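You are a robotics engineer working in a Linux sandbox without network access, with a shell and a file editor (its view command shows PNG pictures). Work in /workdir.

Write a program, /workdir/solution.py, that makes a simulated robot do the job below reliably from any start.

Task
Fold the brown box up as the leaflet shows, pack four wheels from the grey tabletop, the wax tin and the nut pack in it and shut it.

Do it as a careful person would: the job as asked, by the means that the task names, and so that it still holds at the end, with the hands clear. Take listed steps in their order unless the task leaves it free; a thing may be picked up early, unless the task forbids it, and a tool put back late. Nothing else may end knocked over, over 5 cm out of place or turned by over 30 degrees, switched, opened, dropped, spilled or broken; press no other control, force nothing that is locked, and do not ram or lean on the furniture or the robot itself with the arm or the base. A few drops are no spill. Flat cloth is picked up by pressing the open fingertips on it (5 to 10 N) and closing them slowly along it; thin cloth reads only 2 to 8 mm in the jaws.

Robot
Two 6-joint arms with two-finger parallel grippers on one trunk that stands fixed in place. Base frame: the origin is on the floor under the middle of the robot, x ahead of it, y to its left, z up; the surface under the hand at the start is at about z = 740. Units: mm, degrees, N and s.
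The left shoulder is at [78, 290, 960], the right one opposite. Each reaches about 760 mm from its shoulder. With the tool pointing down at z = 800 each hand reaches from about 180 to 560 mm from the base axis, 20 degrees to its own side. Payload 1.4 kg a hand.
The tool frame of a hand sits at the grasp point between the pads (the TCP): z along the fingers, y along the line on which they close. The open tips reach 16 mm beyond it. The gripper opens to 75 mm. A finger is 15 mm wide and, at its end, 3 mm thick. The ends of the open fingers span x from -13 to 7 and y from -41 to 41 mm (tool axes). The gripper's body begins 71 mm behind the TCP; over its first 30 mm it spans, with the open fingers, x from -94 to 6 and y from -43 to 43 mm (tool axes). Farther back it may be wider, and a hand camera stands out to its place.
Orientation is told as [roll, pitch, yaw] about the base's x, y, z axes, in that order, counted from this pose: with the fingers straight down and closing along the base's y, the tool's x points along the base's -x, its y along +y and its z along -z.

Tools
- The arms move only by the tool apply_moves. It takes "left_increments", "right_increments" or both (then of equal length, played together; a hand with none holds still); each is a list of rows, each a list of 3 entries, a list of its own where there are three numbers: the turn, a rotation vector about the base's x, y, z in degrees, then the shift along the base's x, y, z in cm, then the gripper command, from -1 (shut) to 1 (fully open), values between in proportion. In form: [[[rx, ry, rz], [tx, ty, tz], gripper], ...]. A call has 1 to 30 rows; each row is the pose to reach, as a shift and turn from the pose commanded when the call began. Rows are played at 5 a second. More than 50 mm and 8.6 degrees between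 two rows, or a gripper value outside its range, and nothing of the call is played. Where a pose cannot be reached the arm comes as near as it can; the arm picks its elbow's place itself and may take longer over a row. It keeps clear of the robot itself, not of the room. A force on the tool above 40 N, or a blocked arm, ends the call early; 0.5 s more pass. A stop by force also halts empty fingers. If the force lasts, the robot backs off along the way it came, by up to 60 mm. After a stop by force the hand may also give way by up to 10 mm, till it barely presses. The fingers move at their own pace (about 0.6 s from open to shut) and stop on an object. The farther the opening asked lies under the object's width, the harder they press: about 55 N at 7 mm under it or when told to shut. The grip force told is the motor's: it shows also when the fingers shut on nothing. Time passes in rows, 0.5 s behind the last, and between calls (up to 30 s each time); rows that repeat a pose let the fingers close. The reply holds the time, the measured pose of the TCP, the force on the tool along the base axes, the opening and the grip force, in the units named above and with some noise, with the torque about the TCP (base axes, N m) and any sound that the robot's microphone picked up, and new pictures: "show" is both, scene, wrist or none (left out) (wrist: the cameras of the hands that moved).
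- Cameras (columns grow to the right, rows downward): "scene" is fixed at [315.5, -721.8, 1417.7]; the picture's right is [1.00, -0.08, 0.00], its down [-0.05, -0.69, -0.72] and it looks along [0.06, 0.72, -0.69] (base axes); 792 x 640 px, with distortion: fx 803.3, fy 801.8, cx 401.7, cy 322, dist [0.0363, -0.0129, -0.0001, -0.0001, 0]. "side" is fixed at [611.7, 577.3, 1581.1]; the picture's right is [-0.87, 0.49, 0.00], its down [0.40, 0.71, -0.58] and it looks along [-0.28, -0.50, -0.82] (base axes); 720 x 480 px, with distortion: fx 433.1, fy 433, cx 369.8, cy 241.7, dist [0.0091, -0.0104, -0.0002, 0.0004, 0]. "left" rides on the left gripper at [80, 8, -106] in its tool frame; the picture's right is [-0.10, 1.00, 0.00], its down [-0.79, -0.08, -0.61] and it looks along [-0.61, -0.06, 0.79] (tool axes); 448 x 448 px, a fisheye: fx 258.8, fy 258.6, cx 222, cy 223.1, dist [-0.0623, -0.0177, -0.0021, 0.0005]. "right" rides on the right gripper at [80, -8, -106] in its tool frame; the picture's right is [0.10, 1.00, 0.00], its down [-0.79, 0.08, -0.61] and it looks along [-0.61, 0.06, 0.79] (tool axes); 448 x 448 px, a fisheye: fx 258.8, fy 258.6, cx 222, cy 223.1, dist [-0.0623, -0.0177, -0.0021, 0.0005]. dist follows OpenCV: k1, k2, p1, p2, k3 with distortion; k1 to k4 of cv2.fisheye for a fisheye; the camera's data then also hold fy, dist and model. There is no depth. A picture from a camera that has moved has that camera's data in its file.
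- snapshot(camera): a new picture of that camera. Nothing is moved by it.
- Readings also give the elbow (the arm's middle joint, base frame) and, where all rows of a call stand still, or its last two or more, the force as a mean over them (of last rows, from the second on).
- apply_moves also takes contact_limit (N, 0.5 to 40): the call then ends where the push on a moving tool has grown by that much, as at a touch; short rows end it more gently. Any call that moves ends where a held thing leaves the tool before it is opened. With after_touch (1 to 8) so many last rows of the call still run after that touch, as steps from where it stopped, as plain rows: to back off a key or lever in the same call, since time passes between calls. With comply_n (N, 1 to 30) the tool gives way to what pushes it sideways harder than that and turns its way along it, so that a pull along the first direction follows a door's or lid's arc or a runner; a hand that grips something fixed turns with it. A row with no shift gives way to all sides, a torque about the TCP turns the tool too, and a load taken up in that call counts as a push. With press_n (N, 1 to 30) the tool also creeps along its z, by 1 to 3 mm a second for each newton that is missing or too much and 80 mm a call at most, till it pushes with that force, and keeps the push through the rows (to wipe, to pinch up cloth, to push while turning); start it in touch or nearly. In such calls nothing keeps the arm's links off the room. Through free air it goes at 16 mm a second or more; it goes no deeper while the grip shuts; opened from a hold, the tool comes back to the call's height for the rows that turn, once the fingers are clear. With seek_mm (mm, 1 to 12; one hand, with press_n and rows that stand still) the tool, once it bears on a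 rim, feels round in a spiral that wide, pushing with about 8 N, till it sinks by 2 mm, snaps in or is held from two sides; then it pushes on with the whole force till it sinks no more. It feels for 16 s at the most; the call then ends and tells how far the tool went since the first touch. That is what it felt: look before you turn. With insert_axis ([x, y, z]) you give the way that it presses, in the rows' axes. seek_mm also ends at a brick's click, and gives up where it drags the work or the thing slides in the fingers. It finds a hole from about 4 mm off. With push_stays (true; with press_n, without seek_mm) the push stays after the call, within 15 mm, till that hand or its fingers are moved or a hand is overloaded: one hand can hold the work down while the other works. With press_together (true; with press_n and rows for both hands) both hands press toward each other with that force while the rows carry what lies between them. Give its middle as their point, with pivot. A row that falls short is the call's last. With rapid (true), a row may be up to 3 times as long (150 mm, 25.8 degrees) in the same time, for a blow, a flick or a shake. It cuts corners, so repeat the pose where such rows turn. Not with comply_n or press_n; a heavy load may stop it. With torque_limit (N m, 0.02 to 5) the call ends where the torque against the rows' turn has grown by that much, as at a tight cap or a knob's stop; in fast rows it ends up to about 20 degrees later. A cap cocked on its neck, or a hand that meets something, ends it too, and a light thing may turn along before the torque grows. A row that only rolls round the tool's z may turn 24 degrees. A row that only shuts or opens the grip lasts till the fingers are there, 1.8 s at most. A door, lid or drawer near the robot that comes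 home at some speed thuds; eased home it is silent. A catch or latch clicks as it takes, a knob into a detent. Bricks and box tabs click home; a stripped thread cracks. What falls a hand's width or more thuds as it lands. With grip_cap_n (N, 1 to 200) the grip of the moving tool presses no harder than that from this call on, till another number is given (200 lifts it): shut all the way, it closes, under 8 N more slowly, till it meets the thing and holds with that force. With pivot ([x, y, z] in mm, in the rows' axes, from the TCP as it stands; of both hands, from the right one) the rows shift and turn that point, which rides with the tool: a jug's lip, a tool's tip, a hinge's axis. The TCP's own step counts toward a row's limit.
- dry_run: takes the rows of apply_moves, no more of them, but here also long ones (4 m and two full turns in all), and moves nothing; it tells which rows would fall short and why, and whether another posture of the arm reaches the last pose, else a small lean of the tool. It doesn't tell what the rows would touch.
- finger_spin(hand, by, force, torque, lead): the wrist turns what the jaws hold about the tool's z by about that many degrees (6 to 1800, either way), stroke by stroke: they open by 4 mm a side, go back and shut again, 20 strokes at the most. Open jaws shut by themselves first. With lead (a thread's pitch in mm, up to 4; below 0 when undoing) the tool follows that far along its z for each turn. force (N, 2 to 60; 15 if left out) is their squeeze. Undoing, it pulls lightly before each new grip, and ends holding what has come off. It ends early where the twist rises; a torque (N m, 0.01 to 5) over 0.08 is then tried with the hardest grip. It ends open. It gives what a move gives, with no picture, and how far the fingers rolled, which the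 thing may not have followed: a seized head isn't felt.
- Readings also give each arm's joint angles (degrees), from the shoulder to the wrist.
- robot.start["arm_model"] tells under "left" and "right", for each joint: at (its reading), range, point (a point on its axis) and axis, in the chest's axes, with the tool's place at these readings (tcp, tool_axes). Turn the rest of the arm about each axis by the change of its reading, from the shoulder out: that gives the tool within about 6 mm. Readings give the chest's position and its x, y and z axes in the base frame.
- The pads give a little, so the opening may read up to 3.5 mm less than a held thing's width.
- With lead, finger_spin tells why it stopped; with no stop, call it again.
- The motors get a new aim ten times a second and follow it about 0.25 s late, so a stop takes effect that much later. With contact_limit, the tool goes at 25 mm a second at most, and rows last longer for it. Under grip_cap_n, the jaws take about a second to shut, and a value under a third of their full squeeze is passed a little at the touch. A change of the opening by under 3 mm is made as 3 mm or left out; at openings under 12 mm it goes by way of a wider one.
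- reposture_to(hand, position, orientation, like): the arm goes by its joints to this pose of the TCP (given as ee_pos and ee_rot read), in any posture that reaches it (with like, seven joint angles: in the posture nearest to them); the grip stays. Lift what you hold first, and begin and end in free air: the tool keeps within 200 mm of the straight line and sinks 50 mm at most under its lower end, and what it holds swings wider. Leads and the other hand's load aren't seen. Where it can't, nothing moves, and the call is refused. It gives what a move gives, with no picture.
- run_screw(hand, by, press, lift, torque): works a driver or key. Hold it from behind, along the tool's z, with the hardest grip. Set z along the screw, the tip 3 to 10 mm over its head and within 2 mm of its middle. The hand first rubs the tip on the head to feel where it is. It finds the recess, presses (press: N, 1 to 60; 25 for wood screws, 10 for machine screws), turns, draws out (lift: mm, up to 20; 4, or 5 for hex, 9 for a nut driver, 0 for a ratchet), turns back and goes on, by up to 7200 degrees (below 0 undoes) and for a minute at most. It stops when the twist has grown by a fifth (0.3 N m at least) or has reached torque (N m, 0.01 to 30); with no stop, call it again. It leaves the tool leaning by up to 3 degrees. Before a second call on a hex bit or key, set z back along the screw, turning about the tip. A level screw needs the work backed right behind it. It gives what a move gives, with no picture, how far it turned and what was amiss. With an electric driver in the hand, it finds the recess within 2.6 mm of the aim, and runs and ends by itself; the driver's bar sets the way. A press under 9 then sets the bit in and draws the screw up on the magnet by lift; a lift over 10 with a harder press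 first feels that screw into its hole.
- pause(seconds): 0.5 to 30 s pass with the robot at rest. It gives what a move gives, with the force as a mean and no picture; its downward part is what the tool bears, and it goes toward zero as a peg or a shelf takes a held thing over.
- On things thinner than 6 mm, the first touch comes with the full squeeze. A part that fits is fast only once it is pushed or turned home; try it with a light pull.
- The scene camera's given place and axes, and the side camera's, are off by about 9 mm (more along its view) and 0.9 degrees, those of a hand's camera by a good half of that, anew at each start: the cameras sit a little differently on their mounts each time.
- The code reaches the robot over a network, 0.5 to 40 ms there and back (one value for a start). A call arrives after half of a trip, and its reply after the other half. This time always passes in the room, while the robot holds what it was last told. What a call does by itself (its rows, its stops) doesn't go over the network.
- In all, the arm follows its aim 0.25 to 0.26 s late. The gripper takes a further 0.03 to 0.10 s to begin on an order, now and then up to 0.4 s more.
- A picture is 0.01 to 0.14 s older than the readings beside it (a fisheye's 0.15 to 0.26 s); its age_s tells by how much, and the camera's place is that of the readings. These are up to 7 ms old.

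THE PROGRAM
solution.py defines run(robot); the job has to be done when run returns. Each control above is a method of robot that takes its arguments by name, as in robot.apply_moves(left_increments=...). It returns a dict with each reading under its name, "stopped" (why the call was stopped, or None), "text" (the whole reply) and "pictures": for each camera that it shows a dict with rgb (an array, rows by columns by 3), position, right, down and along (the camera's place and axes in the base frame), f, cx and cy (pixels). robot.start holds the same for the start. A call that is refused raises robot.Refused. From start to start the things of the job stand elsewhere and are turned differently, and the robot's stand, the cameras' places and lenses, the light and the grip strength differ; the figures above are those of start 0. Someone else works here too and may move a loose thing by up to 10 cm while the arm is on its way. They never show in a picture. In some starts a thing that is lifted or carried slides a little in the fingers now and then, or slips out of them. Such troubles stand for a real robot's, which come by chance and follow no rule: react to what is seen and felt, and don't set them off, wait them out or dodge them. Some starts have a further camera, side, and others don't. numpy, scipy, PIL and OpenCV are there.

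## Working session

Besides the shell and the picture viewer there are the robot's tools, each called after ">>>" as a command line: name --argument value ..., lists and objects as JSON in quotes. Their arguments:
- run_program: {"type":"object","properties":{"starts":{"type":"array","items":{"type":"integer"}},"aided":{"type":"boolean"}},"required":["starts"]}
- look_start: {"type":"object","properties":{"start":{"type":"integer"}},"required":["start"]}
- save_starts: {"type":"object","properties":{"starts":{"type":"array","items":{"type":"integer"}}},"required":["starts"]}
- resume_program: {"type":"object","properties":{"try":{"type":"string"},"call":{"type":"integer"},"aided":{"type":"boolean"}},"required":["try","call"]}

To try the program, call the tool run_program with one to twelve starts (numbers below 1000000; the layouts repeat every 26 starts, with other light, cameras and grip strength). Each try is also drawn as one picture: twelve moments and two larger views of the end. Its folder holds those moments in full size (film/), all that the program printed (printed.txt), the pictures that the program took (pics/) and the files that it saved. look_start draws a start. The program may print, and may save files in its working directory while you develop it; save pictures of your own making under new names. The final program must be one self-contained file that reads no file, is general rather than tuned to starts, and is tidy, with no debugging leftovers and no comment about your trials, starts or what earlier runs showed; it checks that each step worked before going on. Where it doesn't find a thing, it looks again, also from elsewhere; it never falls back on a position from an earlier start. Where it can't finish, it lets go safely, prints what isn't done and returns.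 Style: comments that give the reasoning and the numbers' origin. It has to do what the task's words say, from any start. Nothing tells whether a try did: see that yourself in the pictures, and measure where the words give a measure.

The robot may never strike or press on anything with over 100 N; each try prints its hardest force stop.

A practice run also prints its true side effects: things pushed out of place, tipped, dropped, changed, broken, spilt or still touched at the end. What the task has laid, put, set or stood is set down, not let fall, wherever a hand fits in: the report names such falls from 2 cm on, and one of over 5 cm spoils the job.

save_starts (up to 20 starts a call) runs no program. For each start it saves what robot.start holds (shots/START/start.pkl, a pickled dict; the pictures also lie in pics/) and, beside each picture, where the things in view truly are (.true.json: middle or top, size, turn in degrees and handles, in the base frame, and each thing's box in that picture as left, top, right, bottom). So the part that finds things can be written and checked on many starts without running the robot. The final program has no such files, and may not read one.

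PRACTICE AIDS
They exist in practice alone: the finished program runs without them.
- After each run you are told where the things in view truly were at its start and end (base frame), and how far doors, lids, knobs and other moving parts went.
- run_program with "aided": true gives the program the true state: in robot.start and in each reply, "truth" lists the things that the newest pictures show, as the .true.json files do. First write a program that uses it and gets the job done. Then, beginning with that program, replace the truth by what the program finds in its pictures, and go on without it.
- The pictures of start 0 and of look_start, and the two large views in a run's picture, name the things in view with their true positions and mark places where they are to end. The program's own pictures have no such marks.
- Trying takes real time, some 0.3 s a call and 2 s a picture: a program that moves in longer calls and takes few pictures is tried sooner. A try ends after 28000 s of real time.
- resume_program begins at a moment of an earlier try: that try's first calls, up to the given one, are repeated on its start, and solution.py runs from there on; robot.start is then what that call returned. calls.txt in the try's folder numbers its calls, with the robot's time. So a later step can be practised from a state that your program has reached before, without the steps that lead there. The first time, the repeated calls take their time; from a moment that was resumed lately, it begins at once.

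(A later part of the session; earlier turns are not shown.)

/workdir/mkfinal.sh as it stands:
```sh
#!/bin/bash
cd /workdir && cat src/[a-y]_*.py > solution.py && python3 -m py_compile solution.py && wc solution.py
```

>>> run_program --starts '[1054,13,1,5]' --aided true

```text
start 1054: the program ran to its end; ended at 147 s after 67 calls; force stops 0; side effects: none; picture: runs/072_start1054/film.png
truly, at the start (base frame, mm): brown box middle [385.0, -47.0, 741.0], turned -87.0 degrees; wheel middle [429.0, 190.0, 754.0], turned -25.0 degrees; brown box inside top [387.0, -47.0, 743.0], turned -87.0 degrees; wheel middle [419.0, 325.0, 754.0], turned -67.0 degrees; wheel middle [323.0, 283.0, 754.0], turned -86.0 degrees; wheel middle [254.0, 176.0, 754.0], turned -104.0 degrees; wax tin middle [265.0, -263.0, 753.0], turned -103.0 degrees; nut pack middle [306.0, -368.0, 751.0], turned -23.0 degrees; brown box front wall middle [279.0, -53.0, 741.0], turned to -0.0 degrees (shut 90.0, open 0.0); brown box right front ear middle [285.0, -189.0, 741.0], turned to -0.0 degrees (shut 90.0, open 0.0); brown box wall top middle [251.0, -55.0, 741.0], turned to -0.0 degrees (shut 90.0, open 0.0); brown box left front ear middle [270.0, 82.0, 741.0], turned to -0.0 degrees (shut 90.0, open 0.0); brown box inner wall middle [224.0, -56.0, 741.0], turned to -0.0 degrees (shut 90.0, open 0.0); brown box right side middle [393.0, -183.0, 741.0], turned to 0.0 degrees (shut 90.0, open 0.0); brown box left side middle [377.0, 89.0, 741.0], turned to 0.0 degrees (shut 90.0, open 0.0); brown box back wall middle [491.0, -41.0, 741.0], turned to -0.0 degrees (shut 90.0, open 0.0)
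truly, at the end (base frame, mm): brown box middle [385.0, -47.0, 741.0], turned -87.0 degrees; wheel middle [438.0, 243.0, 754.0], turned -28.0 degrees; brown box inside top [387.0, -47.0, 743.0], turned -87.0 degrees; wheel middle [278.0, 365.0, 754.0], turned 26.0 degrees; wheel middle [323.0, 283.0, 754.0], turned -86.0 degrees; wax tin middle [406.0, -405.0, 753.0], turned 172.0 degrees; nut pack middle [326.0, -464.0, 751.0], turned -121.0 degrees; wheel middle [419.0, 325.0, 754.0], turned -67.0 degrees; brown box left front ear middle [270.0, 82.0, 741.0], turned to -0.0 degrees (shut 90.0, open 0.0); brown box left side middle [377.0, 89.0, 741.0], turned to 0.0 degrees (shut 90.0, open 0.0); brown box right front ear middle [285.0, -189.0, 741.0], turned to -0.0 degrees (shut 90.0, open 0.0); brown box right side middle [393.0, -183.0, 741.0], turned to 0.0 degrees (shut 90.0, open 0.0); brown box left back ear middle [483.0, 94.0, 741.0], turned to 0.0 degrees (shut 90.0, open 0.0); brown box front wall middle [279.0, -53.0, 741.0], turned to -0.0 degrees (shut 90.0, open 0.0); brown box wall top middle [251.0, -55.0, 741.0], turned to -0.0 degrees (shut 90.0, open 0.0); brown box inner wall middle [224.0, -56.0, 741.0], turned to -0.0 degrees (shut 90.0, open 0.0)
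truly, parts that move: brown box front wall turns from 90 (shut) to 0 (open) degrees: -0 at the start, -0 to -0 on the way, -0 at the end; brown box right front ear turns from 90 (shut) to 0 (open) degrees: -0 at the start, -0 to -0 on the way, -0 at the end; brown box wall top turns from 90 (shut) to 0 (open) degrees: -0 at the start, -0 to -0 on the way, -0 at the end; brown box left front ear turns from 90 (shut) to 0 (open) degrees: -0 at the start, -0 to -0 on the way, -0 at the end; brown box inner wall turns from 90 (shut) to 0 (open) degrees: -0 at the start, -0 to -0 on the way, -0 at the end; brown box right side turns from 90 (shut) to 0 (open) degrees: 0 at the start, 0 to 0 on the way, 0 at the end; brown box left side turns from 90 (shut) to 0 (open) degrees: 0 at the start, 0 to 0 on the way, 0 at the end; brown box back wall turns from 90 (shut) to 0 (open) degrees: -0 at the start, -0 to -0 on the way, -0 at the end
ALL DONE 147.1

start 13: the program ran to its end; ended at 213 s after 90 calls; force stops 0; side effects: none; picture: runs/072_start13/film.png
truly, at the start (base frame, mm): brown box middle [401.0, -60.0, 741.0], turned -107.0 degrees; wheel middle [578.0, 245.0, 754.0], turned -51.0 degrees; brown box inside top [403.0, -61.0, 743.0], turned -107.0 degrees; wheel middle [479.0, 235.0, 754.0], turned -101.0 degrees; wheel middle [563.0, 141.0, 754.0], turned -56.0 degrees; wheel middle [463.0, 153.0, 754.0], turned -89.0 degrees; wax tin middle [531.0, -391.0, 753.0], turned -110.0 degrees; nut pack middle [640.0, -337.0, 751.0], turned 19.0 degrees; brown box right side middle [361.0, -190.0, 741.0], turned to 0.0 degrees (shut 90.0, open 0.0); brown box left front ear middle [339.0, 102.0, 741.0], turned to -0.0 degrees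 (shut 90.0, open 0.0); brown box right front ear middle [259.0, -158.0, 741.0], turned to -0.0 degrees (shut 90.0, open 0.0); brown box right back ear middle [462.0, -221.0, 741.0], turned to 0.0 degrees (shut 90.0, open 0.0); brown box left side middle [442.0, 70.0, 741.0], turned to 0.0 degrees (shut 90.0, open 0.0); brown box front wall middle [300.0, -29.0, 741.0], turned to -0.0 degrees (shut 90.0, open 0.0); brown box wall top middle [273.0, -20.0, 741.0], turned to -0.0 degrees (shut 90.0, open 0.0); brown box back wall middle [503.0, -92.0, 741.0], turned to -0.0 degrees (shut 90.0, open 0.0)
truly, at the end (base frame, mm): brown box middle [401.0, -60.0, 741.0], turned -107.0 degrees; wheel middle [382.0, 227.0, 754.0], turned -58.0 degrees; brown box inside top [403.0, -61.0, 743.0], turned -107.0 degrees; wheel middle [420.0, 304.0, 754.0], turned -58.0 degrees; wheel middle [318.0, 305.0, 754.0], turned -104.0 degrees; wheel middle [479.0, 235.0, 754.0], turned -101.0 degrees; wax tin middle [347.0, -500.0, 753.0], turned 69.0 degrees; nut pack middle [414.0, -420.0, 751.0], turned 71.0 degrees; brown box left front ear middle [339.0, 102.0, 741.0], turned to -0.0 degrees (shut 90.0, open 0.0); brown box left side middle [442.0, 70.0, 741.0], turned to 0.0 degrees (shut 90.0, open 0.0); brown box right side middle [361.0, -190.0, 741.0], turned to 0.0 degrees (shut 90.0, open 0.0); brown box inner wall middle [247.0, -12.0, 741.0], turned to -0.0 degrees (shut 90.0, open 0.0); brown box right front ear middle [259.0, -158.0, 741.0], turned to -0.0 degrees (shut 90.0, open 0.0); brown box wall top middle [273.0, -20.0, 741.0], turned to -0.0 degrees (shut 90.0, open 0.0); brown box front wall middle [300.0, -29.0, 741.0], turned to -0.0 degrees (shut 90.0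, open 0.0); brown box right back ear middle [462.0, -221.0, 741.0], turned to 0.0 degrees (shut 90.0, open 0.0)
truly, parts that move: brown box right side turns from 90 (shut) to 0 (open) degrees: 0 at the start, 0 to 0 on the way, 0 at the end; brown box left front ear turns from 90 (shut) to 0 (open) degrees: -0 at the start, -0 to -0 on the way, -0 at the end; brown box right front ear turns from 90 (shut) to 0 (open) degrees: -0 at the start, -0 to -0 on the way, -0 at the end; brown box right back ear turns from 90 (shut) to 0 (open) degrees: 0 at the start, 0 to 0 on the way, 0 at the end; brown box left side turns from 90 (shut) to 0 (open) degrees: 0 at the start, 0 to 0 on the way, 0 at the end; brown box front wall turns from 90 (shut) to 0 (open) degrees: -0 at the start, -0 to -0 on the way, -0 at the end; brown box wall top turns from 90 (shut) to 0 (open) degrees: -0 at the start, -0 to -0 on the way, -0 at the end; brown box back wall turns from 90 (shut) to 0 (open) degrees: -0 at the start, -0 to -0 on the way, -0 at the end
trying again, since the wheel is not between the jaws
ALL DONE 212.5

start 1: the program ran to its end; ended at 126 s after 55 calls; force stops 0; side effects: none; picture: runs/072_start1/film.png
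truly, at the start (base frame, mm): brown box middle [322.0, -38.0, 741.0], turned -81.0 degrees; wheel middle [465.0, 195.0, 754.0], turned -56.0 degrees; brown box inside top [324.0, -38.0, 743.0], turned -81.0 degrees; wheel middle [386.0, 333.0, 754.0], turned -80.0 degrees; wheel middle [477.0, 322.0, 754.0], turned -33.0 degrees; wheel middle [313.0, 191.0, 754.0], turned -80.0 degrees; wax tin middle [403.0, -371.0, 753.0], turned -153.0 degrees; nut pack middle [600.0, -276.0, 751.0], turned -4.0 degrees; brown box left side middle [302.0, 96.0, 741.0], turned to 0.0 degrees (shut 90.0, open 0.0); brown box front wall middle [217.0, -55.0, 741.0], turned to -0.0 degrees (shut 90.0, open 0.0); brown box wall top middle [190.0, -59.0, 741.0], turned to -0.0 degrees (shut 90.0, open 0.0); brown box left back ear middle [406.0, 112.0, 741.0], turned to 0.0 degrees (shut 90.0, open 0.0); brown box right front ear middle [237.0, -189.0, 741.0], turned to -0.0 degrees (shut 90.0, open 0.0); brown box inner wall middle [163.0, -63.0, 741.0], turned to -0.0 degrees (shut 90.0, open 0.0); brown box left front ear middle [195.0, 80.0, 741.0], turned to -0.0 degrees (shut 90.0, open 0.0); brown box right side middle [343.0, -173.0, 741.0], turned to 0.0 degrees (shut 90.0, open 0.0)
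truly, at the end (base frame, mm): brown box middle [322.0, -38.0, 741.0], turned -81.0 degrees; wheel middle [307.0, 240.0, 754.0], turned -33.0 degrees; brown box inside top [324.0, -38.0, 743.0], turned -81.0 degrees; wheel middle [422.0, 241.0, 754.0], turned -24.0 degrees; wheel middle [477.0, 322.0, 754.0], turned -33.0 degrees; wheel middle [386.0, 333.0, 754.0], turned -80.0 degrees; wax tin middle [403.0, -371.0, 753.0], turned -153.0 degrees; nut pack middle [438.0, -463.0, 751.0], turned 66.0 degrees; brown box left side middle [302.0, 96.0, 741.0], turned to 0.0 degrees (shut 90.0, open 0.0); brown box left back ear middle [406.0, 112.0, 741.0], turned to 0.0 degrees (shut 90.0, open 0.0); brown box left front ear middle [195.0, 80.0, 741.0], turned to -0.0 degrees (shut 90.0, open 0.0); brown box right front ear middle [237.0, -189.0, 741.0], turned to -0.0 degrees (shut 90.0, open 0.0); brown box right side middle [343.0, -173.0, 741.0], turned to 0.0 degrees (shut 90.0, open 0.0); brown box left lid wing middle [511.0, 118.0, 741.0], turned to 0.0 degrees (shut 90.0, open 0.0); brown box right back ear middle [448.0, -157.0, 741.0], turned to 0.0 degrees (shut 90.0, open 0.0); brown box back wall middle [427.0, -22.0, 741.0], turned to -0.0 degrees (shut 90.0, open 0.0)
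truly, parts that move: brown box left side turns from 90 (shut) to 0 (open) degrees: 0 at the start, 0 to 0 on the way, 0 at the end; brown box front wall turns from 90 (shut) to 0 (open) degrees: -0 at the start, -0 to -0 on the way, -0 at the end; brown box wall top turns from 90 (shut) to 0 (open) degrees: -0 at the start, -0 to -0 on the way, -0 at the end; brown box left back ear turns from 90 (shut) to 0 (open) degrees: 0 at the start, 0 to 0 on the way, 0 at the end; brown box right front ear turns from 90 (shut) to 0 (open) degrees: -0 at the start, -0 to -0 on the way, -0 at the end; brown box inner wall turns from 90 (shut) to 0 (open) degrees: -0 at the start, -0 to -0 on the way, -0 at the end; brown box left front ear turns from 90 (shut) to 0 (open) degrees: -0 at the start, -0 to -0 on the way, -0 at the end; brown box right side turns from 90 (shut) to 0 (open) degrees: 0 at the start, 0 to 0 on the way, 0 at the end
ALL DONE 126.0

start 5: the program ran to its end; ended at 136 s after 58 calls; force stops 0; side effects: none; picture: runs/072_start5/film.png
truly, at the start (base frame, mm): brown box middle [439.0, 23.0, 741.0], turned -98.0 degrees; wheel middle [470.0, 291.0, 754.0], turned -54.0 degrees; brown box inside top [440.0, 23.0, 743.0], turned -98.0 degrees; wheel middle [518.0, 416.0, 754.0], turned -27.0 degrees; wheel middle [345.0, 385.0, 754.0], turned -78.0 degrees; wheel middle [353.0, 274.0, 754.0], turned -63.0 degrees; wax tin middle [409.0, -253.0, 753.0], turned 144.0 degrees; nut pack middle [629.0, -227.0, 751.0], turned -140.0 degrees; brown box left front ear middle [351.0, 172.0, 741.0], turned to -0.0 degrees (shut 90.0, open 0.0); brown box left side middle [457.0, 158.0, 741.0], turned to 0.0 degrees (shut 90.0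, open 0.0); brown box inner wall middle [279.0, 45.0, 741.0], turned to -0.0 degrees (shut 90.0, open 0.0); brown box wall top middle [306.0, 41.0, 741.0], turned to -0.0 degrees (shut 90.0, open 0.0); brown box front wall middle [333.0, 37.0, 741.0], turned to -0.0 degrees (shut 90.0, open 0.0); brown box right front ear middle [314.0, -97.0, 741.0], turned to -0.0 degrees (shut 90.0, open 0.0); brown box right side middle [420.0, -112.0, 741.0], turned to 0.0 degrees (shut 90.0, open 0.0); brown box left back ear middle [562.0, 143.0, 741.0], turned to 0.0 degrees (shut 90.0, open 0.0)
truly, at the end (base frame, mm): brown box middle [439.0, 23.0, 741.0], turned -98.0 degrees; wheel middle [289.0, 331.0, 754.0], turned 27.0 degrees; brown box inside top [440.0, 23.0, 743.0], turned -98.0 degrees; wheel middle [353.0, 274.0, 754.0], turned -63.0 degrees; wheel middle [345.0, 385.0, 754.0], turned -78.0 degrees; wax tin middle [322.0, -418.0, 753.0], turned -8.0 degrees; nut pack middle [427.0, -420.0, 751.0], turned -119.0 degrees; wheel middle [470.0, 291.0, 754.0], turned -54.0 degrees; brown box left front ear middle [351.0, 172.0, 741.0], turned to -0.0 degrees (shut 90.0, open 0.0); brown box inner wall middle [279.0, 45.0, 741.0], turned to -0.0 degrees (shut 90.0, open 0.0); brown box wall top middle [306.0, 41.0, 741.0], turned to -0.0 degrees (shut 90.0, open 0.0); brown box left side middle [457.0, 158.0, 741.0], turned to 0.0 degrees (shut 90.0, open 0.0); brown box front wall middle [333.0, 37.0, 741.0], turned to -0.0 degrees (shut 90.0, open 0.0); brown box left back ear middle [562.0, 143.0, 741.0], turned to 0.0 degrees (shut 90.0, open 0.0); brown box right front ear middle [314.0, -97.0, 741.0], turned to -0.0 degrees (shut 90.0, open 0.0); brown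 box right side middle [420.0, -112.0, 741.0], turned to 0.0 degrees (shut 90.0, open 0.0)
truly, parts that move: brown box left front ear turns from 90 (shut) to 0 (open) degrees: -0 at the start, -0 to -0 on the way, -0 at the end; brown box left side turns from 90 (shut) to 0 (open) degrees: 0 at the start, 0 to 0 on the way, 0 at the end; brown box inner wall turns from 90 (shut) to 0 (open) degrees: -0 at the start, -0 to -0 on the way, -0 at the end; brown box wall top turns from 90 (shut) to 0 (open) degrees: -0 at the start, -0 to -0 on the way, -0 at the end; brown box front wall turns from 90 (shut) to 0 (open) degrees: -0 at the start, -0 to -0 on the way, -0 at the end; brown box right front ear turns from 90 (shut) to 0 (open) degrees: -0 at the start, -0 to -0 on the way, -0 at the end; brown box right side turns from 90 (shut) to 0 (open) degrees: 0 at the start, 0 to 0 on the way, 0 at the end; brown box left back ear turns from 90 (shut) to 0 (open) degrees: 0 at the start, 0 to 0 on the way, 0 at the end
ALL DONE 136.4
```

```bash
cd /workdir; for s in 1054 13 1 5; do echo "-- $s"; grep -E "pick|set |trying|while" runs/072_start$s/trace.txt | cut -c1-150; done
```

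```text
-- 1054
  pick wheel 435,187 0,340,20,75
  set wheel 450,240 err -12,3 z 754.0 tilt 0 short 0.0 slid 0,0,0
  pick wheel 264,175 0,290,20,75
  set wheel 290,360 err -12,5 z 754.0 tilt 0 short 0.0 slid 0,0,0
  pick wax tin 273,-269 1,70,20,75
  set wax tin 415,-410 err -9,5 z 753.0 tilt 0 short 0.0 slid 0,0,0
  pick nut pack 313,-373 1,426,20,75
  set nut pack 335,-470 err -9,6 z 751.0 tilt 0 short 0.0 slid 0,0,0
-- 13
  pick wheel 471,166 6,260,-30,75
  set wheel 390,240 err -8,-13 z 754.0 tilt 0 short 0.0 slid -8,0,-1
  pick wheel 571,160 13,10,42,75
trying again, since the wheel is not between the jaws
  pick wheel 583,263 22,10,32,75
  set wheel 430,320 err -10,-16 z 754.0 tilt 0 short 0.0 slid 2,0,-1
  pick wheel 642,139 28,20,42,75
  set wheel 330,320 err -12,-15 z 754.0 tilt 0 short 0.0 slid 3,0,-2
  pick nut pack 645,-324 2,41,42,75
  set nut pack 435,-410 err -21,-10 z 751.0 tilt 0 short 0.0 slid 3,0,-2
  pick wax tin 538,-378 6,90,-30,75
  set wax tin 375,-490 err -28,-10 z 753.0 tilt 0 short 0.0 slid -8,0,-1
-- 1
  pick wheel 315,190 5,300,-30,75
  set wheel 310,240 err -3,0 z 754.0 tilt 0 short 0.0 slid -8,0,-1
  pick wheel 464,193 6,260,-30,75
  set wheel 430,240 err -8,1 z 754.0 tilt 0 short 0.0 slid -8,0,-1
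  pick nut pack 596,-288 0,374,20,75
  set nut pack 435,-470 err 3,7 z 751.0 tilt 0 short 0.0 slid 0,0,0
-- 5
  pick wheel 519,430 13,0,32,75
  set wheel 290,340 err -1,-9 z 754.0 tilt 0 short 0.0 slid 2,0,-1
  pick nut pack 625,-221 1,331,32,75
  set nut pack 435,-410 err -8,-10 z 751.0 tilt 0 short 0.0 slid 3,0,-2
  pick wax tin 410,-248 6,70,-30,75
  set wax tin 335,-410 err -13,-8 z 753.0 tilt 0 short 0.0 slid -8,0,-1
```

```bash
cd /workdir
./mkfinal.sh; rm -rf dev/src_073; cp -r src dev/src_073
```

```text
  1986  13625 107406 solution.py
```

>>> run_program --starts '[1064,1065,1080,1086,2002,2005,2007,2011,2015,2019,2020,2025]'

```text
start 1064: the program ran to its end; ended at 1304 s after 579 calls; force stops 0; side effects: none; picture: runs/073_start1064/film.png
truly, at the start (base frame, mm): brown box middle [340.0, -43.0, 742.0], turned -83.0 degrees; wheel middle [318.0, 181.0, 754.0], turned -80.0 degrees; brown box inside top [341.0, -42.0, 743.0], turned -83.0 degrees; wheel middle [361.0, 320.0, 754.0], turned -74.0 degrees; wheel middle [463.0, 341.0, 754.0], turned -44.0 degrees; wheel middle [414.0, 187.0, 754.0], turned -52.0 degrees; wax tin middle [570.0, -275.0, 753.0], turned -9.0 degrees; nut pack middle [399.0, -339.0, 751.0], turned -177.0 degrees; brown box left side middle [323.0, 93.0, 742.0], turned to -0.0 degrees (shut 90.0, open 0.0); brown box left back ear middle [428.0, 105.0, 742.0], turned to 0.0 degrees (shut 90.0, open 0.0); brown box left front ear middle [216.0, 79.0, 742.0], turned to 0.0 degrees (shut 90.0, open 0.0); brown box left lid wing middle [533.0, 108.0, 741.0], turned to 0.0 degrees (shut 90.0, open 0.0); brown box back wall middle [445.0, -29.0, 742.0], turned to -0.0 degrees (shut 90.0, open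 0.0); brown box front wall middle [234.0, -56.0, 741.0], turned to 0.0 degrees (shut 90.0, open 0.0); leaflet middle [653.0, 344.0, 873.0], turned -92.0 degrees; brown box wall top middle [206.0, -59.0, 741.0], turned to 0.0 degrees (shut 90.0, open 0.0)
truly, at the end (base frame, mm): brown box middle [428.0, -25.0, 741.0], turned 155.0 degrees; brown box inside top [427.0, -27.0, 743.0], turned 155.0 degrees; brown box right side middle [327.0, 22.0, 766.0], turned to 89.8 degrees (shut 90.0, open 0.0); brown box right lid wing middle [329.0, 16.0, 768.0], turned to 91.0 degrees (shut 90.0, open 0.0); brown box wall top middle [461.0, 46.0, 791.0], turned to 82.6 degrees (shut 90.0, open 0.0); brown box front wall middle [462.0, 49.0, 766.0], turned to 89.5 degrees (shut 90.0, open 0.0); brown box inner wall middle [459.0, 42.0, 767.0], turned to 96.5 degrees (shut 90.0, open 0.0); brown box lid flap middle [458.0, 38.0, 764.0], turned to 85.3 degrees (shut 90.0, open 0.0); brown box lid middle [425.0, -32.0, 787.0], turned to 94.5 degrees (shut 90.0, open 0.0); brown box back wall middle [392.0, -100.0, 766.0], turned to 87.9 degrees (shut 90.0, open 0.0); leaflet middle [653.0, 344.0, 873.0], turned -92.0 degrees; brown box left lid wing middle [523.0, -75.0, 768.0], turned to 89.6 degrees (shut 90.0, open 0.0); brown box left side middle [529.0, -73.0, 766.0], turned to 89.8 degrees (shut 90.0, open 0.0)
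truly, parts that move: brown box left side turns from 90 (shut) to 0 (open) degrees: -0 at the start, -0 to 138.7 on the way, 89.8 at the end; brown box left back ear turns from 90 (shut) to 0 (open) degrees: 0 at the start, -6.4 to 160.8 on the way, 92 at the end; brown box left front ear turns from 90 (shut) to 0 (open) degrees: 0 at the start, -6.2 to 155.6 on the way, 89.6 at the end; brown box left lid wing turns from 90 (shut) to 0 (open) degrees: 0 at the start, 0 to 156.6 on the way, 89.6 at the end; brown box back wall turns from 90 (shut) to 0 (open) degrees: -0 at the start, -1.6 to 87.9 on the way, 87.9 at the end; brown box front wall turns from 90 (shut) to 0 (open) degrees: 0 at the start, 0 to 91.3 on the way, 89.5 at the end; brown box wall top turns from 90 (shut) to 0 (open) degrees: 0 at the start, 0 to 88 on the way, 82.6 at the end; brown box right side turns from 90 (shut) to 0 (open) degrees: -0 at the start, -0 to 141.1 on the way, 89.8 at the end
Done: the box is folded, packed and shut.

start 1065: the program ran to its end; ended at 1368 s after 606 calls; force stops 0; side effects: none; picture: runs/073_start1065/film.png
truly, at the start (base frame, mm): brown box middle [392.0, -140.0, 741.0], turned -90.0 degrees; wheel middle [332.0, 116.0, 754.0], turned -75.0 degrees; brown box inside top [393.0, -140.0, 743.0], turned -90.0 degrees; wheel middle [424.0, 177.0, 754.0], turned -56.0 degrees; wheel middle [230.0, 88.0, 754.0], turned -93.0 degrees; wheel middle [304.0, 223.0, 754.0], turned -103.0 degrees; wax tin middle [337.0, -345.0, 753.0], turned 96.0 degrees; nut pack middle [583.0, -344.0, 751.0], turned -43.0 degrees; brown box front wall middle [285.0, -141.0, 741.0], turned to -0.0 degrees (shut 90.0, open 0.0); brown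 box wall top middle [257.0, -141.0, 741.0], turned to -0.0 degrees (shut 90.0, open 0.0); brown box left front ear middle [283.0, -5.0, 741.0], turned to -0.0 degrees (shut 90.0, open 0.0); brown box right side middle [393.0, -277.0, 741.0], turned to 0.0 degrees (shut 90.0, open 0.0); brown box right front ear middle [285.0, -277.0, 741.0], turned to -0.0 degrees (shut 90.0, open 0.0); brown box left side middle [391.0, -4.0, 741.0], turned to 0.0 degrees (shut 90.0, open 0.0); brown box inner wall middle [230.0, -142.0, 741.0], turned to -0.0 degrees (shut 90.0, open 0.0); brown box back wall middle [498.0, -140.0, 741.0], turned to -0.0 degrees (shut 90.0, open 0.0)
truly, at the end (base frame, mm): brown box middle [425.0, -26.0, 741.0], turned 155.0 degrees; brown box inside top [425.0, -28.0, 743.0], turned 155.0 degrees; brown box right front ear middle [385.0, 80.0, 766.0], turned to 89.6 degrees (shut 90.0, open 0.0); brown box right side middle [325.0, 22.0, 766.0], turned to 89.7 degrees (shut 90.0, open 0.0); brown box right lid wing middle [327.0, 15.0, 768.0], turned to 91.0 degrees (shut 90.0, open 0.0); brown box wall top middle [459.0, 45.0, 791.0], turned to 84.0 degrees (shut 90.0, open 0.0); brown box front wall middle [461.0, 48.0, 766.0], turned to 89.4 degrees (shut 90.0, open 0.0); brown box inner wall middle [458.0, 41.0, 767.0], turned to 95.2 degrees (shut 90.0, open 0.0); brown box lid flap middle [456.0, 37.0, 764.0], turned to 84.9 degrees (shut 90.0, open 0.0); brown box lid middle [422.0, -33.0, 787.0], turned to 94.9 degrees (shut 90.0, open 0.0); brown box right back ear middle [316.0, -61.0, 766.0], turned to 89.7 degrees (shut 90.0, open 0.0); brown box back wall middle [390.0, -101.0, 766.0], turned to 87.6 degrees (shut 90.0, open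 0.0); leaflet middle [638.0, 307.0, 873.0], turned -80.0 degrees; brown box left side middle [526.0, -74.0, 766.0], turned to 89.7 degrees (shut 90.0, open 0.0)
truly, parts that move: brown box front wall turns from 90 (shut) to 0 (open) degrees: -0 at the start, -0 to 91.4 on the way, 89.4 at the end; brown box wall top turns from 90 (shut) to 0 (open) degrees: -0 at the start, -0 to 91.5 on the way, 84 at the end; brown box left front ear turns from 90 (shut) to 0 (open) degrees: -0 at the start, -3.7 to 156.8 on the way, 89.6 at the end; brown box right side turns from 90 (shut) to 0 (open) degrees: 0 at the start, 0 to 139.1 on the way, 89.7 at the end; brown box right front ear turns from 90 (shut) to 0 (open) degrees: -0 at the start, -6.8 to 158.2 on the way, 89.6 at the end; brown box left side turns from 90 (shut) to 0 (open) degrees: 0 at the start, 0 to 137 on the way, 89.7 at the end; brown box inner wall turns from 90 (shut) to 0 (open) degrees: -0 at the start, -0 to 111.1 on the way, 95.2 at the end; brown box back wall turns from 90 (shut) to 0 (open) degrees: -0 at the start, -1.6 to 87.6 on the way, 87.6 at the end
Done: the box is folded, packed and shut.

start 1080: the program ran to its end; ended at 1340 s after 601 calls; force stops 0; side effects: none; picture: runs/073_start1080/film.png
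truly, at the start (base frame, mm): brown box middle [385.0, -47.0, 741.0], turned -87.0 degrees; wheel middle [429.0, 190.0, 754.0], turned -25.0 degrees; brown box inside top [387.0, -47.0, 743.0], turned -87.0 degrees; wheel middle [419.0, 325.0, 754.0], turned -67.0 degrees; wheel middle [323.0, 283.0, 754.0], turned -86.0 degrees; wheel middle [254.0, 176.0, 754.0], turned -104.0 degrees; wax tin middle [265.0, -263.0, 753.0], turned -103.0 degrees; nut pack middle [307.0, -368.0, 751.0], turned -23.0 degrees; brown box front wall middle [279.0, -53.0, 741.0], turned to -0.0 degrees (shut 90.0, open 0.0); brown box wall top middle [251.0, -55.0, 741.0], turned to -0.0 degrees (shut 90.0, open 0.0); brown box inner wall middle [224.0, -56.0, 741.0], turned to -0.0 degrees (shut 90.0, open 0.0); brown box right front ear middle [286.0, -189.0, 741.0], turned to -0.0 degrees (shut 90.0, open 0.0); brown box right side middle [393.0, -183.0, 741.0], turned to 0.0 degrees (shut 90.0, open 0.0); brown box left front ear middle [270.0, 82.0, 741.0], turned to -0.0 degrees (shut 90.0, open 0.0); brown box left side middle [377.0, 89.0, 741.0], turned to 0.0 degrees (shut 90.0, open 0.0); brown box back wall middle [491.0, -41.0, 741.0], turned to -0.0 degrees (shut 90.0, open 0.0)
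truly, at the end (base frame, mm): brown box middle [413.0, -17.0, 741.0], turned 156.0 degrees; brown box inside top [413.0, -19.0, 743.0], turned 156.0 degrees; brown box right front ear middle [371.0, 88.0, 766.0], turned to 89.6 degrees (shut 90.0, open 0.0); brown box right side middle [312.0, 29.0, 766.0], turned to 89.7 degrees (shut 90.0, open 0.0); brown box right lid wing middle [314.0, 23.0, 769.0], turned to 91.0 degrees (shut 90.0, open 0.0); brown box wall top middle [446.0, 54.0, 791.0], turned to 85.0 degrees (shut 90.0, open 0.0); brown box front wall middle [447.0, 57.0, 766.0], turned to 89.4 degrees (shut 90.0, open 0.0); brown box inner wall middle [444.0, 51.0, 767.0], turned to 94.2 degrees (shut 90.0, open 0.0); brown box lid flap middle [442.0, 47.0, 766.0], turned to 85.7 degrees (shut 90.0, open 0.0); brown box lid middle [411.0, -23.0, 788.0], turned to 94.0 degrees (shut 90.0, open 0.0); brown box back wall middle [380.0, -92.0, 766.0], turned to 87.7 degrees (shut 90.0, open 0.0); brown box left back ear middle [458.0, -123.0, 766.0], turned to 90.7 degrees (shut 90.0, open 0.0); brown box left lid wing middle [509.0, -65.0, 769.0], turned to 89.8 degrees (shut 90.0, open 0.0); brown box left side middle [515.0, -63.0, 766.0], turned to 89.7 degrees (shut 90.0, open 0.0)
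truly, parts that move: brown box front wall turns from 90 (shut) to 0 (open) degrees: -0 at the start, -0 to 91.4 on the way, 89.4 at the end; brown box wall top turns from 90 (shut) to 0 (open) degrees: -0 at the start, -0 to 94.2 on the way, 85 at the end; brown box inner wall turns from 90 (shut) to 0 (open) degrees: -0 at the start, -0 to 110.4 on the way, 94.2 at the end; brown box right front ear turns from 90 (shut) to 0 (open) degrees: -0 at the start, -9.6 to 156.7 on the way, 89.6 at the end; brown box right side turns from 90 (shut) to 0 (open) degrees: 0 at the start, 0 to 140.6 on the way, 89.7 at the end; brown box left front ear turns from 90 (shut) to 0 (open) degrees: -0 at the start, -5.6 to 156.6 on the way, 89.6 at the end; brown box left side turns from 90 (shut) to 0 (open) degrees: 0 at the start, 0 to 138.3 on the way, 89.7 at the end; brown box back wall turns from 90 (shut) to 0 (open) degrees: -0 at the start, -1.6 to 87.9 on the way, 87.7 at the end
Done: the box is folded, packed and shut.

start 1086: the program ran to its end; ended at 1357 s after 603 calls; force stops 0; side effects: none; picture: runs/073_start1086/film.png
truly, at the start (base frame, mm): brown box middle [399.0, -23.0, 741.0], turned -107.0 degrees; wheel middle [542.0, 283.0, 754.0], turned -27.0 degrees; brown box inside top [401.0, -23.0, 743.0], turned -107.0 degrees; wheel middle [550.0, 170.0, 754.0], turned -78.0 degrees; wheel middle [374.0, 299.0, 754.0], turned -40.0 degrees; wheel middle [442.0, 192.0, 754.0], turned -123.0 degrees; wax tin middle [620.0, -297.0, 753.0], turned -27.0 degrees; nut pack middle [481.0, -293.0, 751.0], turned 40.0 degrees; brown box right side middle [360.0, -153.0, 741.0], turned to 0.0 degrees (shut 90.0, open 0.0);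 brown box right front ear middle [257.0, -122.0, 741.0], turned to -0.0 degrees (shut 90.0, open 0.0); brown box front wall middle [297.0, 8.0, 741.0], turned to -0.0 degrees (shut 90.0, open 0.0); brown box wall top middle [271.0, 16.0, 741.0], turned to -0.0 degrees (shut 90.0, open 0.0); brown box right back ear middle [461.0, -183.0, 741.0], turned to 0.0 degrees (shut 90.0, open 0.0); brown box inner wall middle [244.0, 24.0, 741.0], turned to -0.0 degrees (shut 90.0, open 0.0); brown box back wall middle [501.0, -53.0, 741.0], turned to -0.0 degrees (shut 90.0, open 0.0); brown box left side middle [438.0, 108.0, 741.0], turned to 0.0 degrees (shut 90.0, open 0.0)
truly, at the end (base frame, mm): brown box middle [434.0, -18.0, 741.0], turned 156.0 degrees; brown box inside top [433.0, -19.0, 743.0], turned 156.0 degrees; brown box right side middle [332.0, 27.0, 766.0], turned to 89.7 degrees (shut 90.0, open 0.0); brown box right lid wing middle [334.0, 21.0, 768.0], turned to 91.0 degrees (shut 90.0, open 0.0); brown box wall top middle [466.0, 54.0, 791.0], turned to 83.7 degrees (shut 90.0, open 0.0); brown box front wall middle [467.0, 57.0, 766.0], turned to 89.4 degrees (shut 90.0, open 0.0); brown box inner wall middle [464.0, 51.0, 767.0], turned to 95.4 degrees (shut 90.0, open 0.0); brown box lid flap middle [462.0, 46.0, 764.0], turned to 84.9 degrees (shut 90.0, open 0.0); brown box lid middle [431.0, -24.0, 787.0], turned to 94.8 degrees (shut 90.0, open 0.0); brown box back wall middle [401.0, -93.0, 766.0], turned to 87.6 degrees (shut 90.0, open 0.0); brown box left back ear middle [479.0, -123.0, 766.0], turned to 89.6 degrees (shut 90.0, open 0.0); brown box left lid wing middle [530.0, -65.0, 768.0], turned to 89.9 degrees (shut 90.0, open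 0.0); brown box left side middle [536.0, -63.0, 766.0], turned to 89.7 degrees (shut 90.0, open 0.0)
truly, parts that move: brown box right side turns from 90 (shut) to 0 (open) degrees: 0 at the start, 0 to 140 on the way, 89.7 at the end; brown box right front ear turns from 90 (shut) to 0 (open) degrees: -0 at the start, -8.3 to 157.2 on the way, 89.6 at the end; brown box front wall turns from 90 (shut) to 0 (open) degrees: -0 at the start, -0 to 91.4 on the way, 89.4 at the end; brown box wall top turns from 90 (shut) to 0 (open) degrees: -0 at the start, -0 to 92.2 on the way, 83.7 at the end; brown box right back ear turns from 90 (shut) to 0 (open) degrees: 0 at the start, -10.2 to 159.8 on the way, 92.8 at the end; brown box inner wall turns from 90 (shut) to 0 (open) degrees: -0 at the start, -0 to 109.7 on the way, 95.4 at the end; brown box back wall turns from 90 (shut) to 0 (open) degrees: -0 at the start, -1.6 to 87.6 on the way, 87.6 at the end; brown box left side turns from 90 (shut) to 0 (open) degrees: 0 at the start, 0 to 138.7 on the way, 89.7 at the end
trying again, since the wheel is no longer where it was seen
Done: the box is folded, packed and shut.

start 2002: the program ran to its end; ended at 1370 s after 623 calls; force stops 1, the hardest at 40 N; side effects: none; picture: runs/073_start2002/film.png
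truly, at the start (base frame, mm): brown box middle [312.0, -48.0, 741.0], turned -90.0 degrees; wheel middle [309.0, 181.0, 754.0], turned -95.0 degrees; brown box inside top [314.0, -48.0, 743.0], turned -90.0 degrees; wheel middle [390.0, 189.0, 754.0], turned -74.0 degrees; wheel middle [267.0, 294.0, 754.0], turned -56.0 degrees; wheel middle [378.0, 306.0, 754.0], turned -37.0 degrees; wax tin middle [333.0, -263.0, 753.0], turned 174.0 degrees; nut pack middle [447.0, -338.0, 751.0], turned -146.0 degrees; brown box front wall middle [206.0, -47.0, 741.0], turned to -0.0 degrees (shut 90.0, open 0.0); brown box left side middle [313.0, 88.0, 741.0], turned to 0.0 degrees (shut 90.0, open 0.0); brown box wall top middle [178.0, -47.0, 741.0], turned to -0.0 degrees (shut 90.0, open 0.0); brown box left front ear middle [205.0, 89.0, 741.0], turned to -0.0 degrees (shut 90.0, open 0.0); brown box inner wall middle [151.0, -47.0, 741.0], turned to -0.0 degrees (shut 90.0, open 0.0); brown box right side middle [312.0, -184.0, 741.0], turned to 0.0 degrees (shut 90.0, open 0.0); brown box right front ear middle [205.0, -183.0, 741.0], turned to -0.0 degrees (shut 90.0, open 0.0); brown box left back ear middle [418.0, 88.0, 741.0], turned to 0.0 degrees (shut 90.0, open 0.0)
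truly, at the end (base frame, mm): brown box middle [432.0, -24.0, 741.0], turned 155.0 degrees; brown box inside top [431.0, -26.0, 743.0], turned 155.0 degrees; brown box right front ear middle [391.0, 82.0, 766.0], turned to 89.6 degrees (shut 90.0, open 0.0); brown box right side middle [331.0, 23.0, 766.0], turned to 89.7 degrees (shut 90.0, open 0.0); brown box right lid wing middle [333.0, 18.0, 769.0], turned to 88.4 degrees (shut 90.0, open 0.0); brown box wall top middle [465.0, 47.0, 791.0], turned to 82.6 degrees (shut 90.0, open 0.0); brown box front wall middle [467.0, 50.0, 766.0], turned to 89.5 degrees (shut 90.0, open 0.0); brown box inner wall middle [464.0, 43.0, 767.0], turned to 96.5 degrees (shut 90.0, open 0.0); brown box lid flap middle [462.0, 39.0, 765.0], turned to 85.5 degrees (shut 90.0, open 0.0); brown box lid middle [429.0, -30.0, 788.0], turned to 94.3 degrees (shut 90.0, open 0.0); brown box back wall middle [397.0, -99.0, 766.0], turned to 87.8 degrees (shut 90.0, open 0.0); leaflet middle [641.0, 344.0, 873.0], turned -75.0 degrees; brown box left lid wing middle [527.0, -74.0, 769.0], turned to 89.8 degrees (shut 90.0, open 0.0); brown box left side middle [533.0, -72.0, 766.0], turned to 89.7 degrees (shut 90.0, open 0.0)
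truly, parts that move: brown box front wall turns from 90 (shut) to 0 (open) degrees: -0 at the start, -0 to 91.4 on the way, 89.5 at the end; brown box left side turns from 90 (shut) to 0 (open) degrees: 0 at the start, 0 to 138.8 on the way, 89.7 at the end; brown box wall top turns from 90 (shut) to 0 (open) degrees: -0 at the start, -0 to 91.2 on the way, 82.6 at the end; brown box left front ear turns from 90 (shut) to 0 (open) degrees: -0 at the start, -6.5 to 156.7 on the way, 89.6 at the end; brown box inner wall turns from 90 (shut) to 0 (open) degrees: -0 at the start, -0 to 111.3 on the way, 96.5 at the end; brown box right side turns from 90 (shut) to 0 (open) degrees: 0 at the start, 0 to 140.3 on the way, 89.7 at the end; brown box right front ear turns from 90 (shut) to 0 (open) degrees: -0 at the start, -9 to 157 on the way, 89.6 at the end; brown box left back ear turns from 90 (shut) to 0 (open) degrees: 0 at the start, -6.6 to 159.2 on the way, 91.8 at the end
trying again, since a move was stopped: stopped in row 9 (right hand): the force on the tool passed its limit at 40 N (the readings are from after the stop); the commanded pose is now the measured one
Done: the box is folded, packed and shut.

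start 2005: the program ran to its end; ended at 1357 s after 611 calls; force stops 0; side effects: none; picture: runs/073_start2005/film.png
truly, at the start (base frame, mm): brown box middle [352.0, -44.0, 741.0], turned -104.0 degrees; wheel middle [429.0, 179.0, 754.0], turned -75.0 degrees; brown box inside top [354.0, -44.0, 743.0], turned -104.0 degrees; wheel middle [318.0, 186.0, 754.0], turned -103.0 degrees; wheel middle [257.0, 307.0, 754.0], turned -54.0 degrees; wheel middle [392.0, 328.0, 754.0], turned -75.0 degrees; wax tin middle [230.0, -290.0, 753.0], turned -179.0 degrees; nut pack middle [401.0, -328.0, 751.0], turned 100.0 degrees; brown box left front ear middle [280.0, 114.0, 741.0], turned to -0.0 degrees (shut 90.0, open 0.0); brown box right side middle [320.0, -176.0, 741.0], turned to 0.0 degrees (shut 90.0, open 0.0); brown box right front ear middle [216.0, -151.0, 741.0], turned to -0.0 degrees (shut 90.0, open 0.0); brown box left side middle [384.0, 88.0, 741.0], turned to 0.0 degrees (shut 90.0, open 0.0); brown box front wall middle [249.0, -19.0, 741.0], turned to -0.0 degrees (shut 90.0, open 0.0); brown box wall top middle [222.0, -12.0, 741.0], turned to -0.0 degrees (shut 90.0, open 0.0); brown box right back ear middle [423.0, -201.0, 741.0], turned to 0.0 degrees (shut 90.0, open 0.0); brown box back wall middle [456.0, -69.0, 741.0], turned to -0.0 degrees (shut 90.0, open 0.0)
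truly, at the end (base frame, mm): brown box middle [426.0, -31.0, 741.0], turned 154.0 degrees; brown box inside top [425.0, -33.0, 743.0], turned 154.0 degrees; brown box right side middle [326.0, 18.0, 766.0], turned to 89.7 degrees (shut 90.0, open 0.0); brown box right lid wing middle [329.0, 12.0, 769.0], turned to 91.2 degrees (shut 90.0, open 0.0); brown box wall top middle [461.0, 39.0, 791.0], turned to 83.3 degrees (shut 90.0, open 0.0); brown box front wall middle [463.0, 42.0, 766.0], turned to 89.5 degrees (shut 90.0, open 0.0); brown box inner wall middle [459.0, 36.0, 767.0], turned to 95.8 degrees (shut 90.0, open 0.0); brown box lid flap middle [457.0, 32.0, 764.0], turned to 85.2 degrees (shut 90.0, open 0.0); brown box lid middle [423.0, -38.0, 788.0], turned to 94.6 degrees (shut 90.0, open 0.0); brown box back wall middle [389.0, -105.0, 766.0], turned to 87.6 degrees (shut 90.0, open 0.0); brown box left back ear middle [467.0, -139.0, 766.0], turned to 90.0 degrees (shut 90.0, open 0.0); leaflet middle [641.0, 362.0, 873.0], turned -74.0 degrees; brown box left lid wing middle [520.0, -83.0, 769.0], turned to 89.4 degrees (shut 90.0, open 0.0); brown box left side middle [526.0, -81.0, 766.0], turned to 89.7 degrees (shut 90.0, open 0.0)
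truly, parts that move: brown box left front ear turns from 90 (shut) to 0 (open) degrees: -0 at the start, -6.1 to 156.7 on the way, 89.6 at the end; brown box right side turns from 90 (shut) to 0 (open) degrees: 0 at the start, 0 to 141 on the way, 89.7 at the end; brown box right front ear turns from 90 (shut) to 0 (open) degrees: -0 at the start, -10.5 to 156 on the way, 89.6 at the end; brown box left side turns from 90 (shut) to 0 (open) degrees: 0 at the start, 0 to 138.6 on the way, 89.7 at the end; brown box front wall turns from 90 (shut) to 0 (open) degrees: -0 at the start, -0 to 91.4 on the way, 89.5 at the end; brown box wall top turns from 90 (shut) to 0 (open) degrees: -0 at the start, -0 to 92.1 on the way, 83.3 at the end; brown box right back ear turns from 90 (shut) to 0 (open) degrees: 0 at the start, -12.8 to 163.1 on the way, 94.6 at the end; brown box back wall turns from 90 (shut) to 0 (open) degrees: -0 at the start, -0.3 to 87.7 on the way, 87.6 at the end
Done: the box is folded, packed and shut.

start 2007: the program ran to its end; ended at 1409 s after 630 calls; force stops 0; side effects: none; picture: runs/073_start2007/film.png
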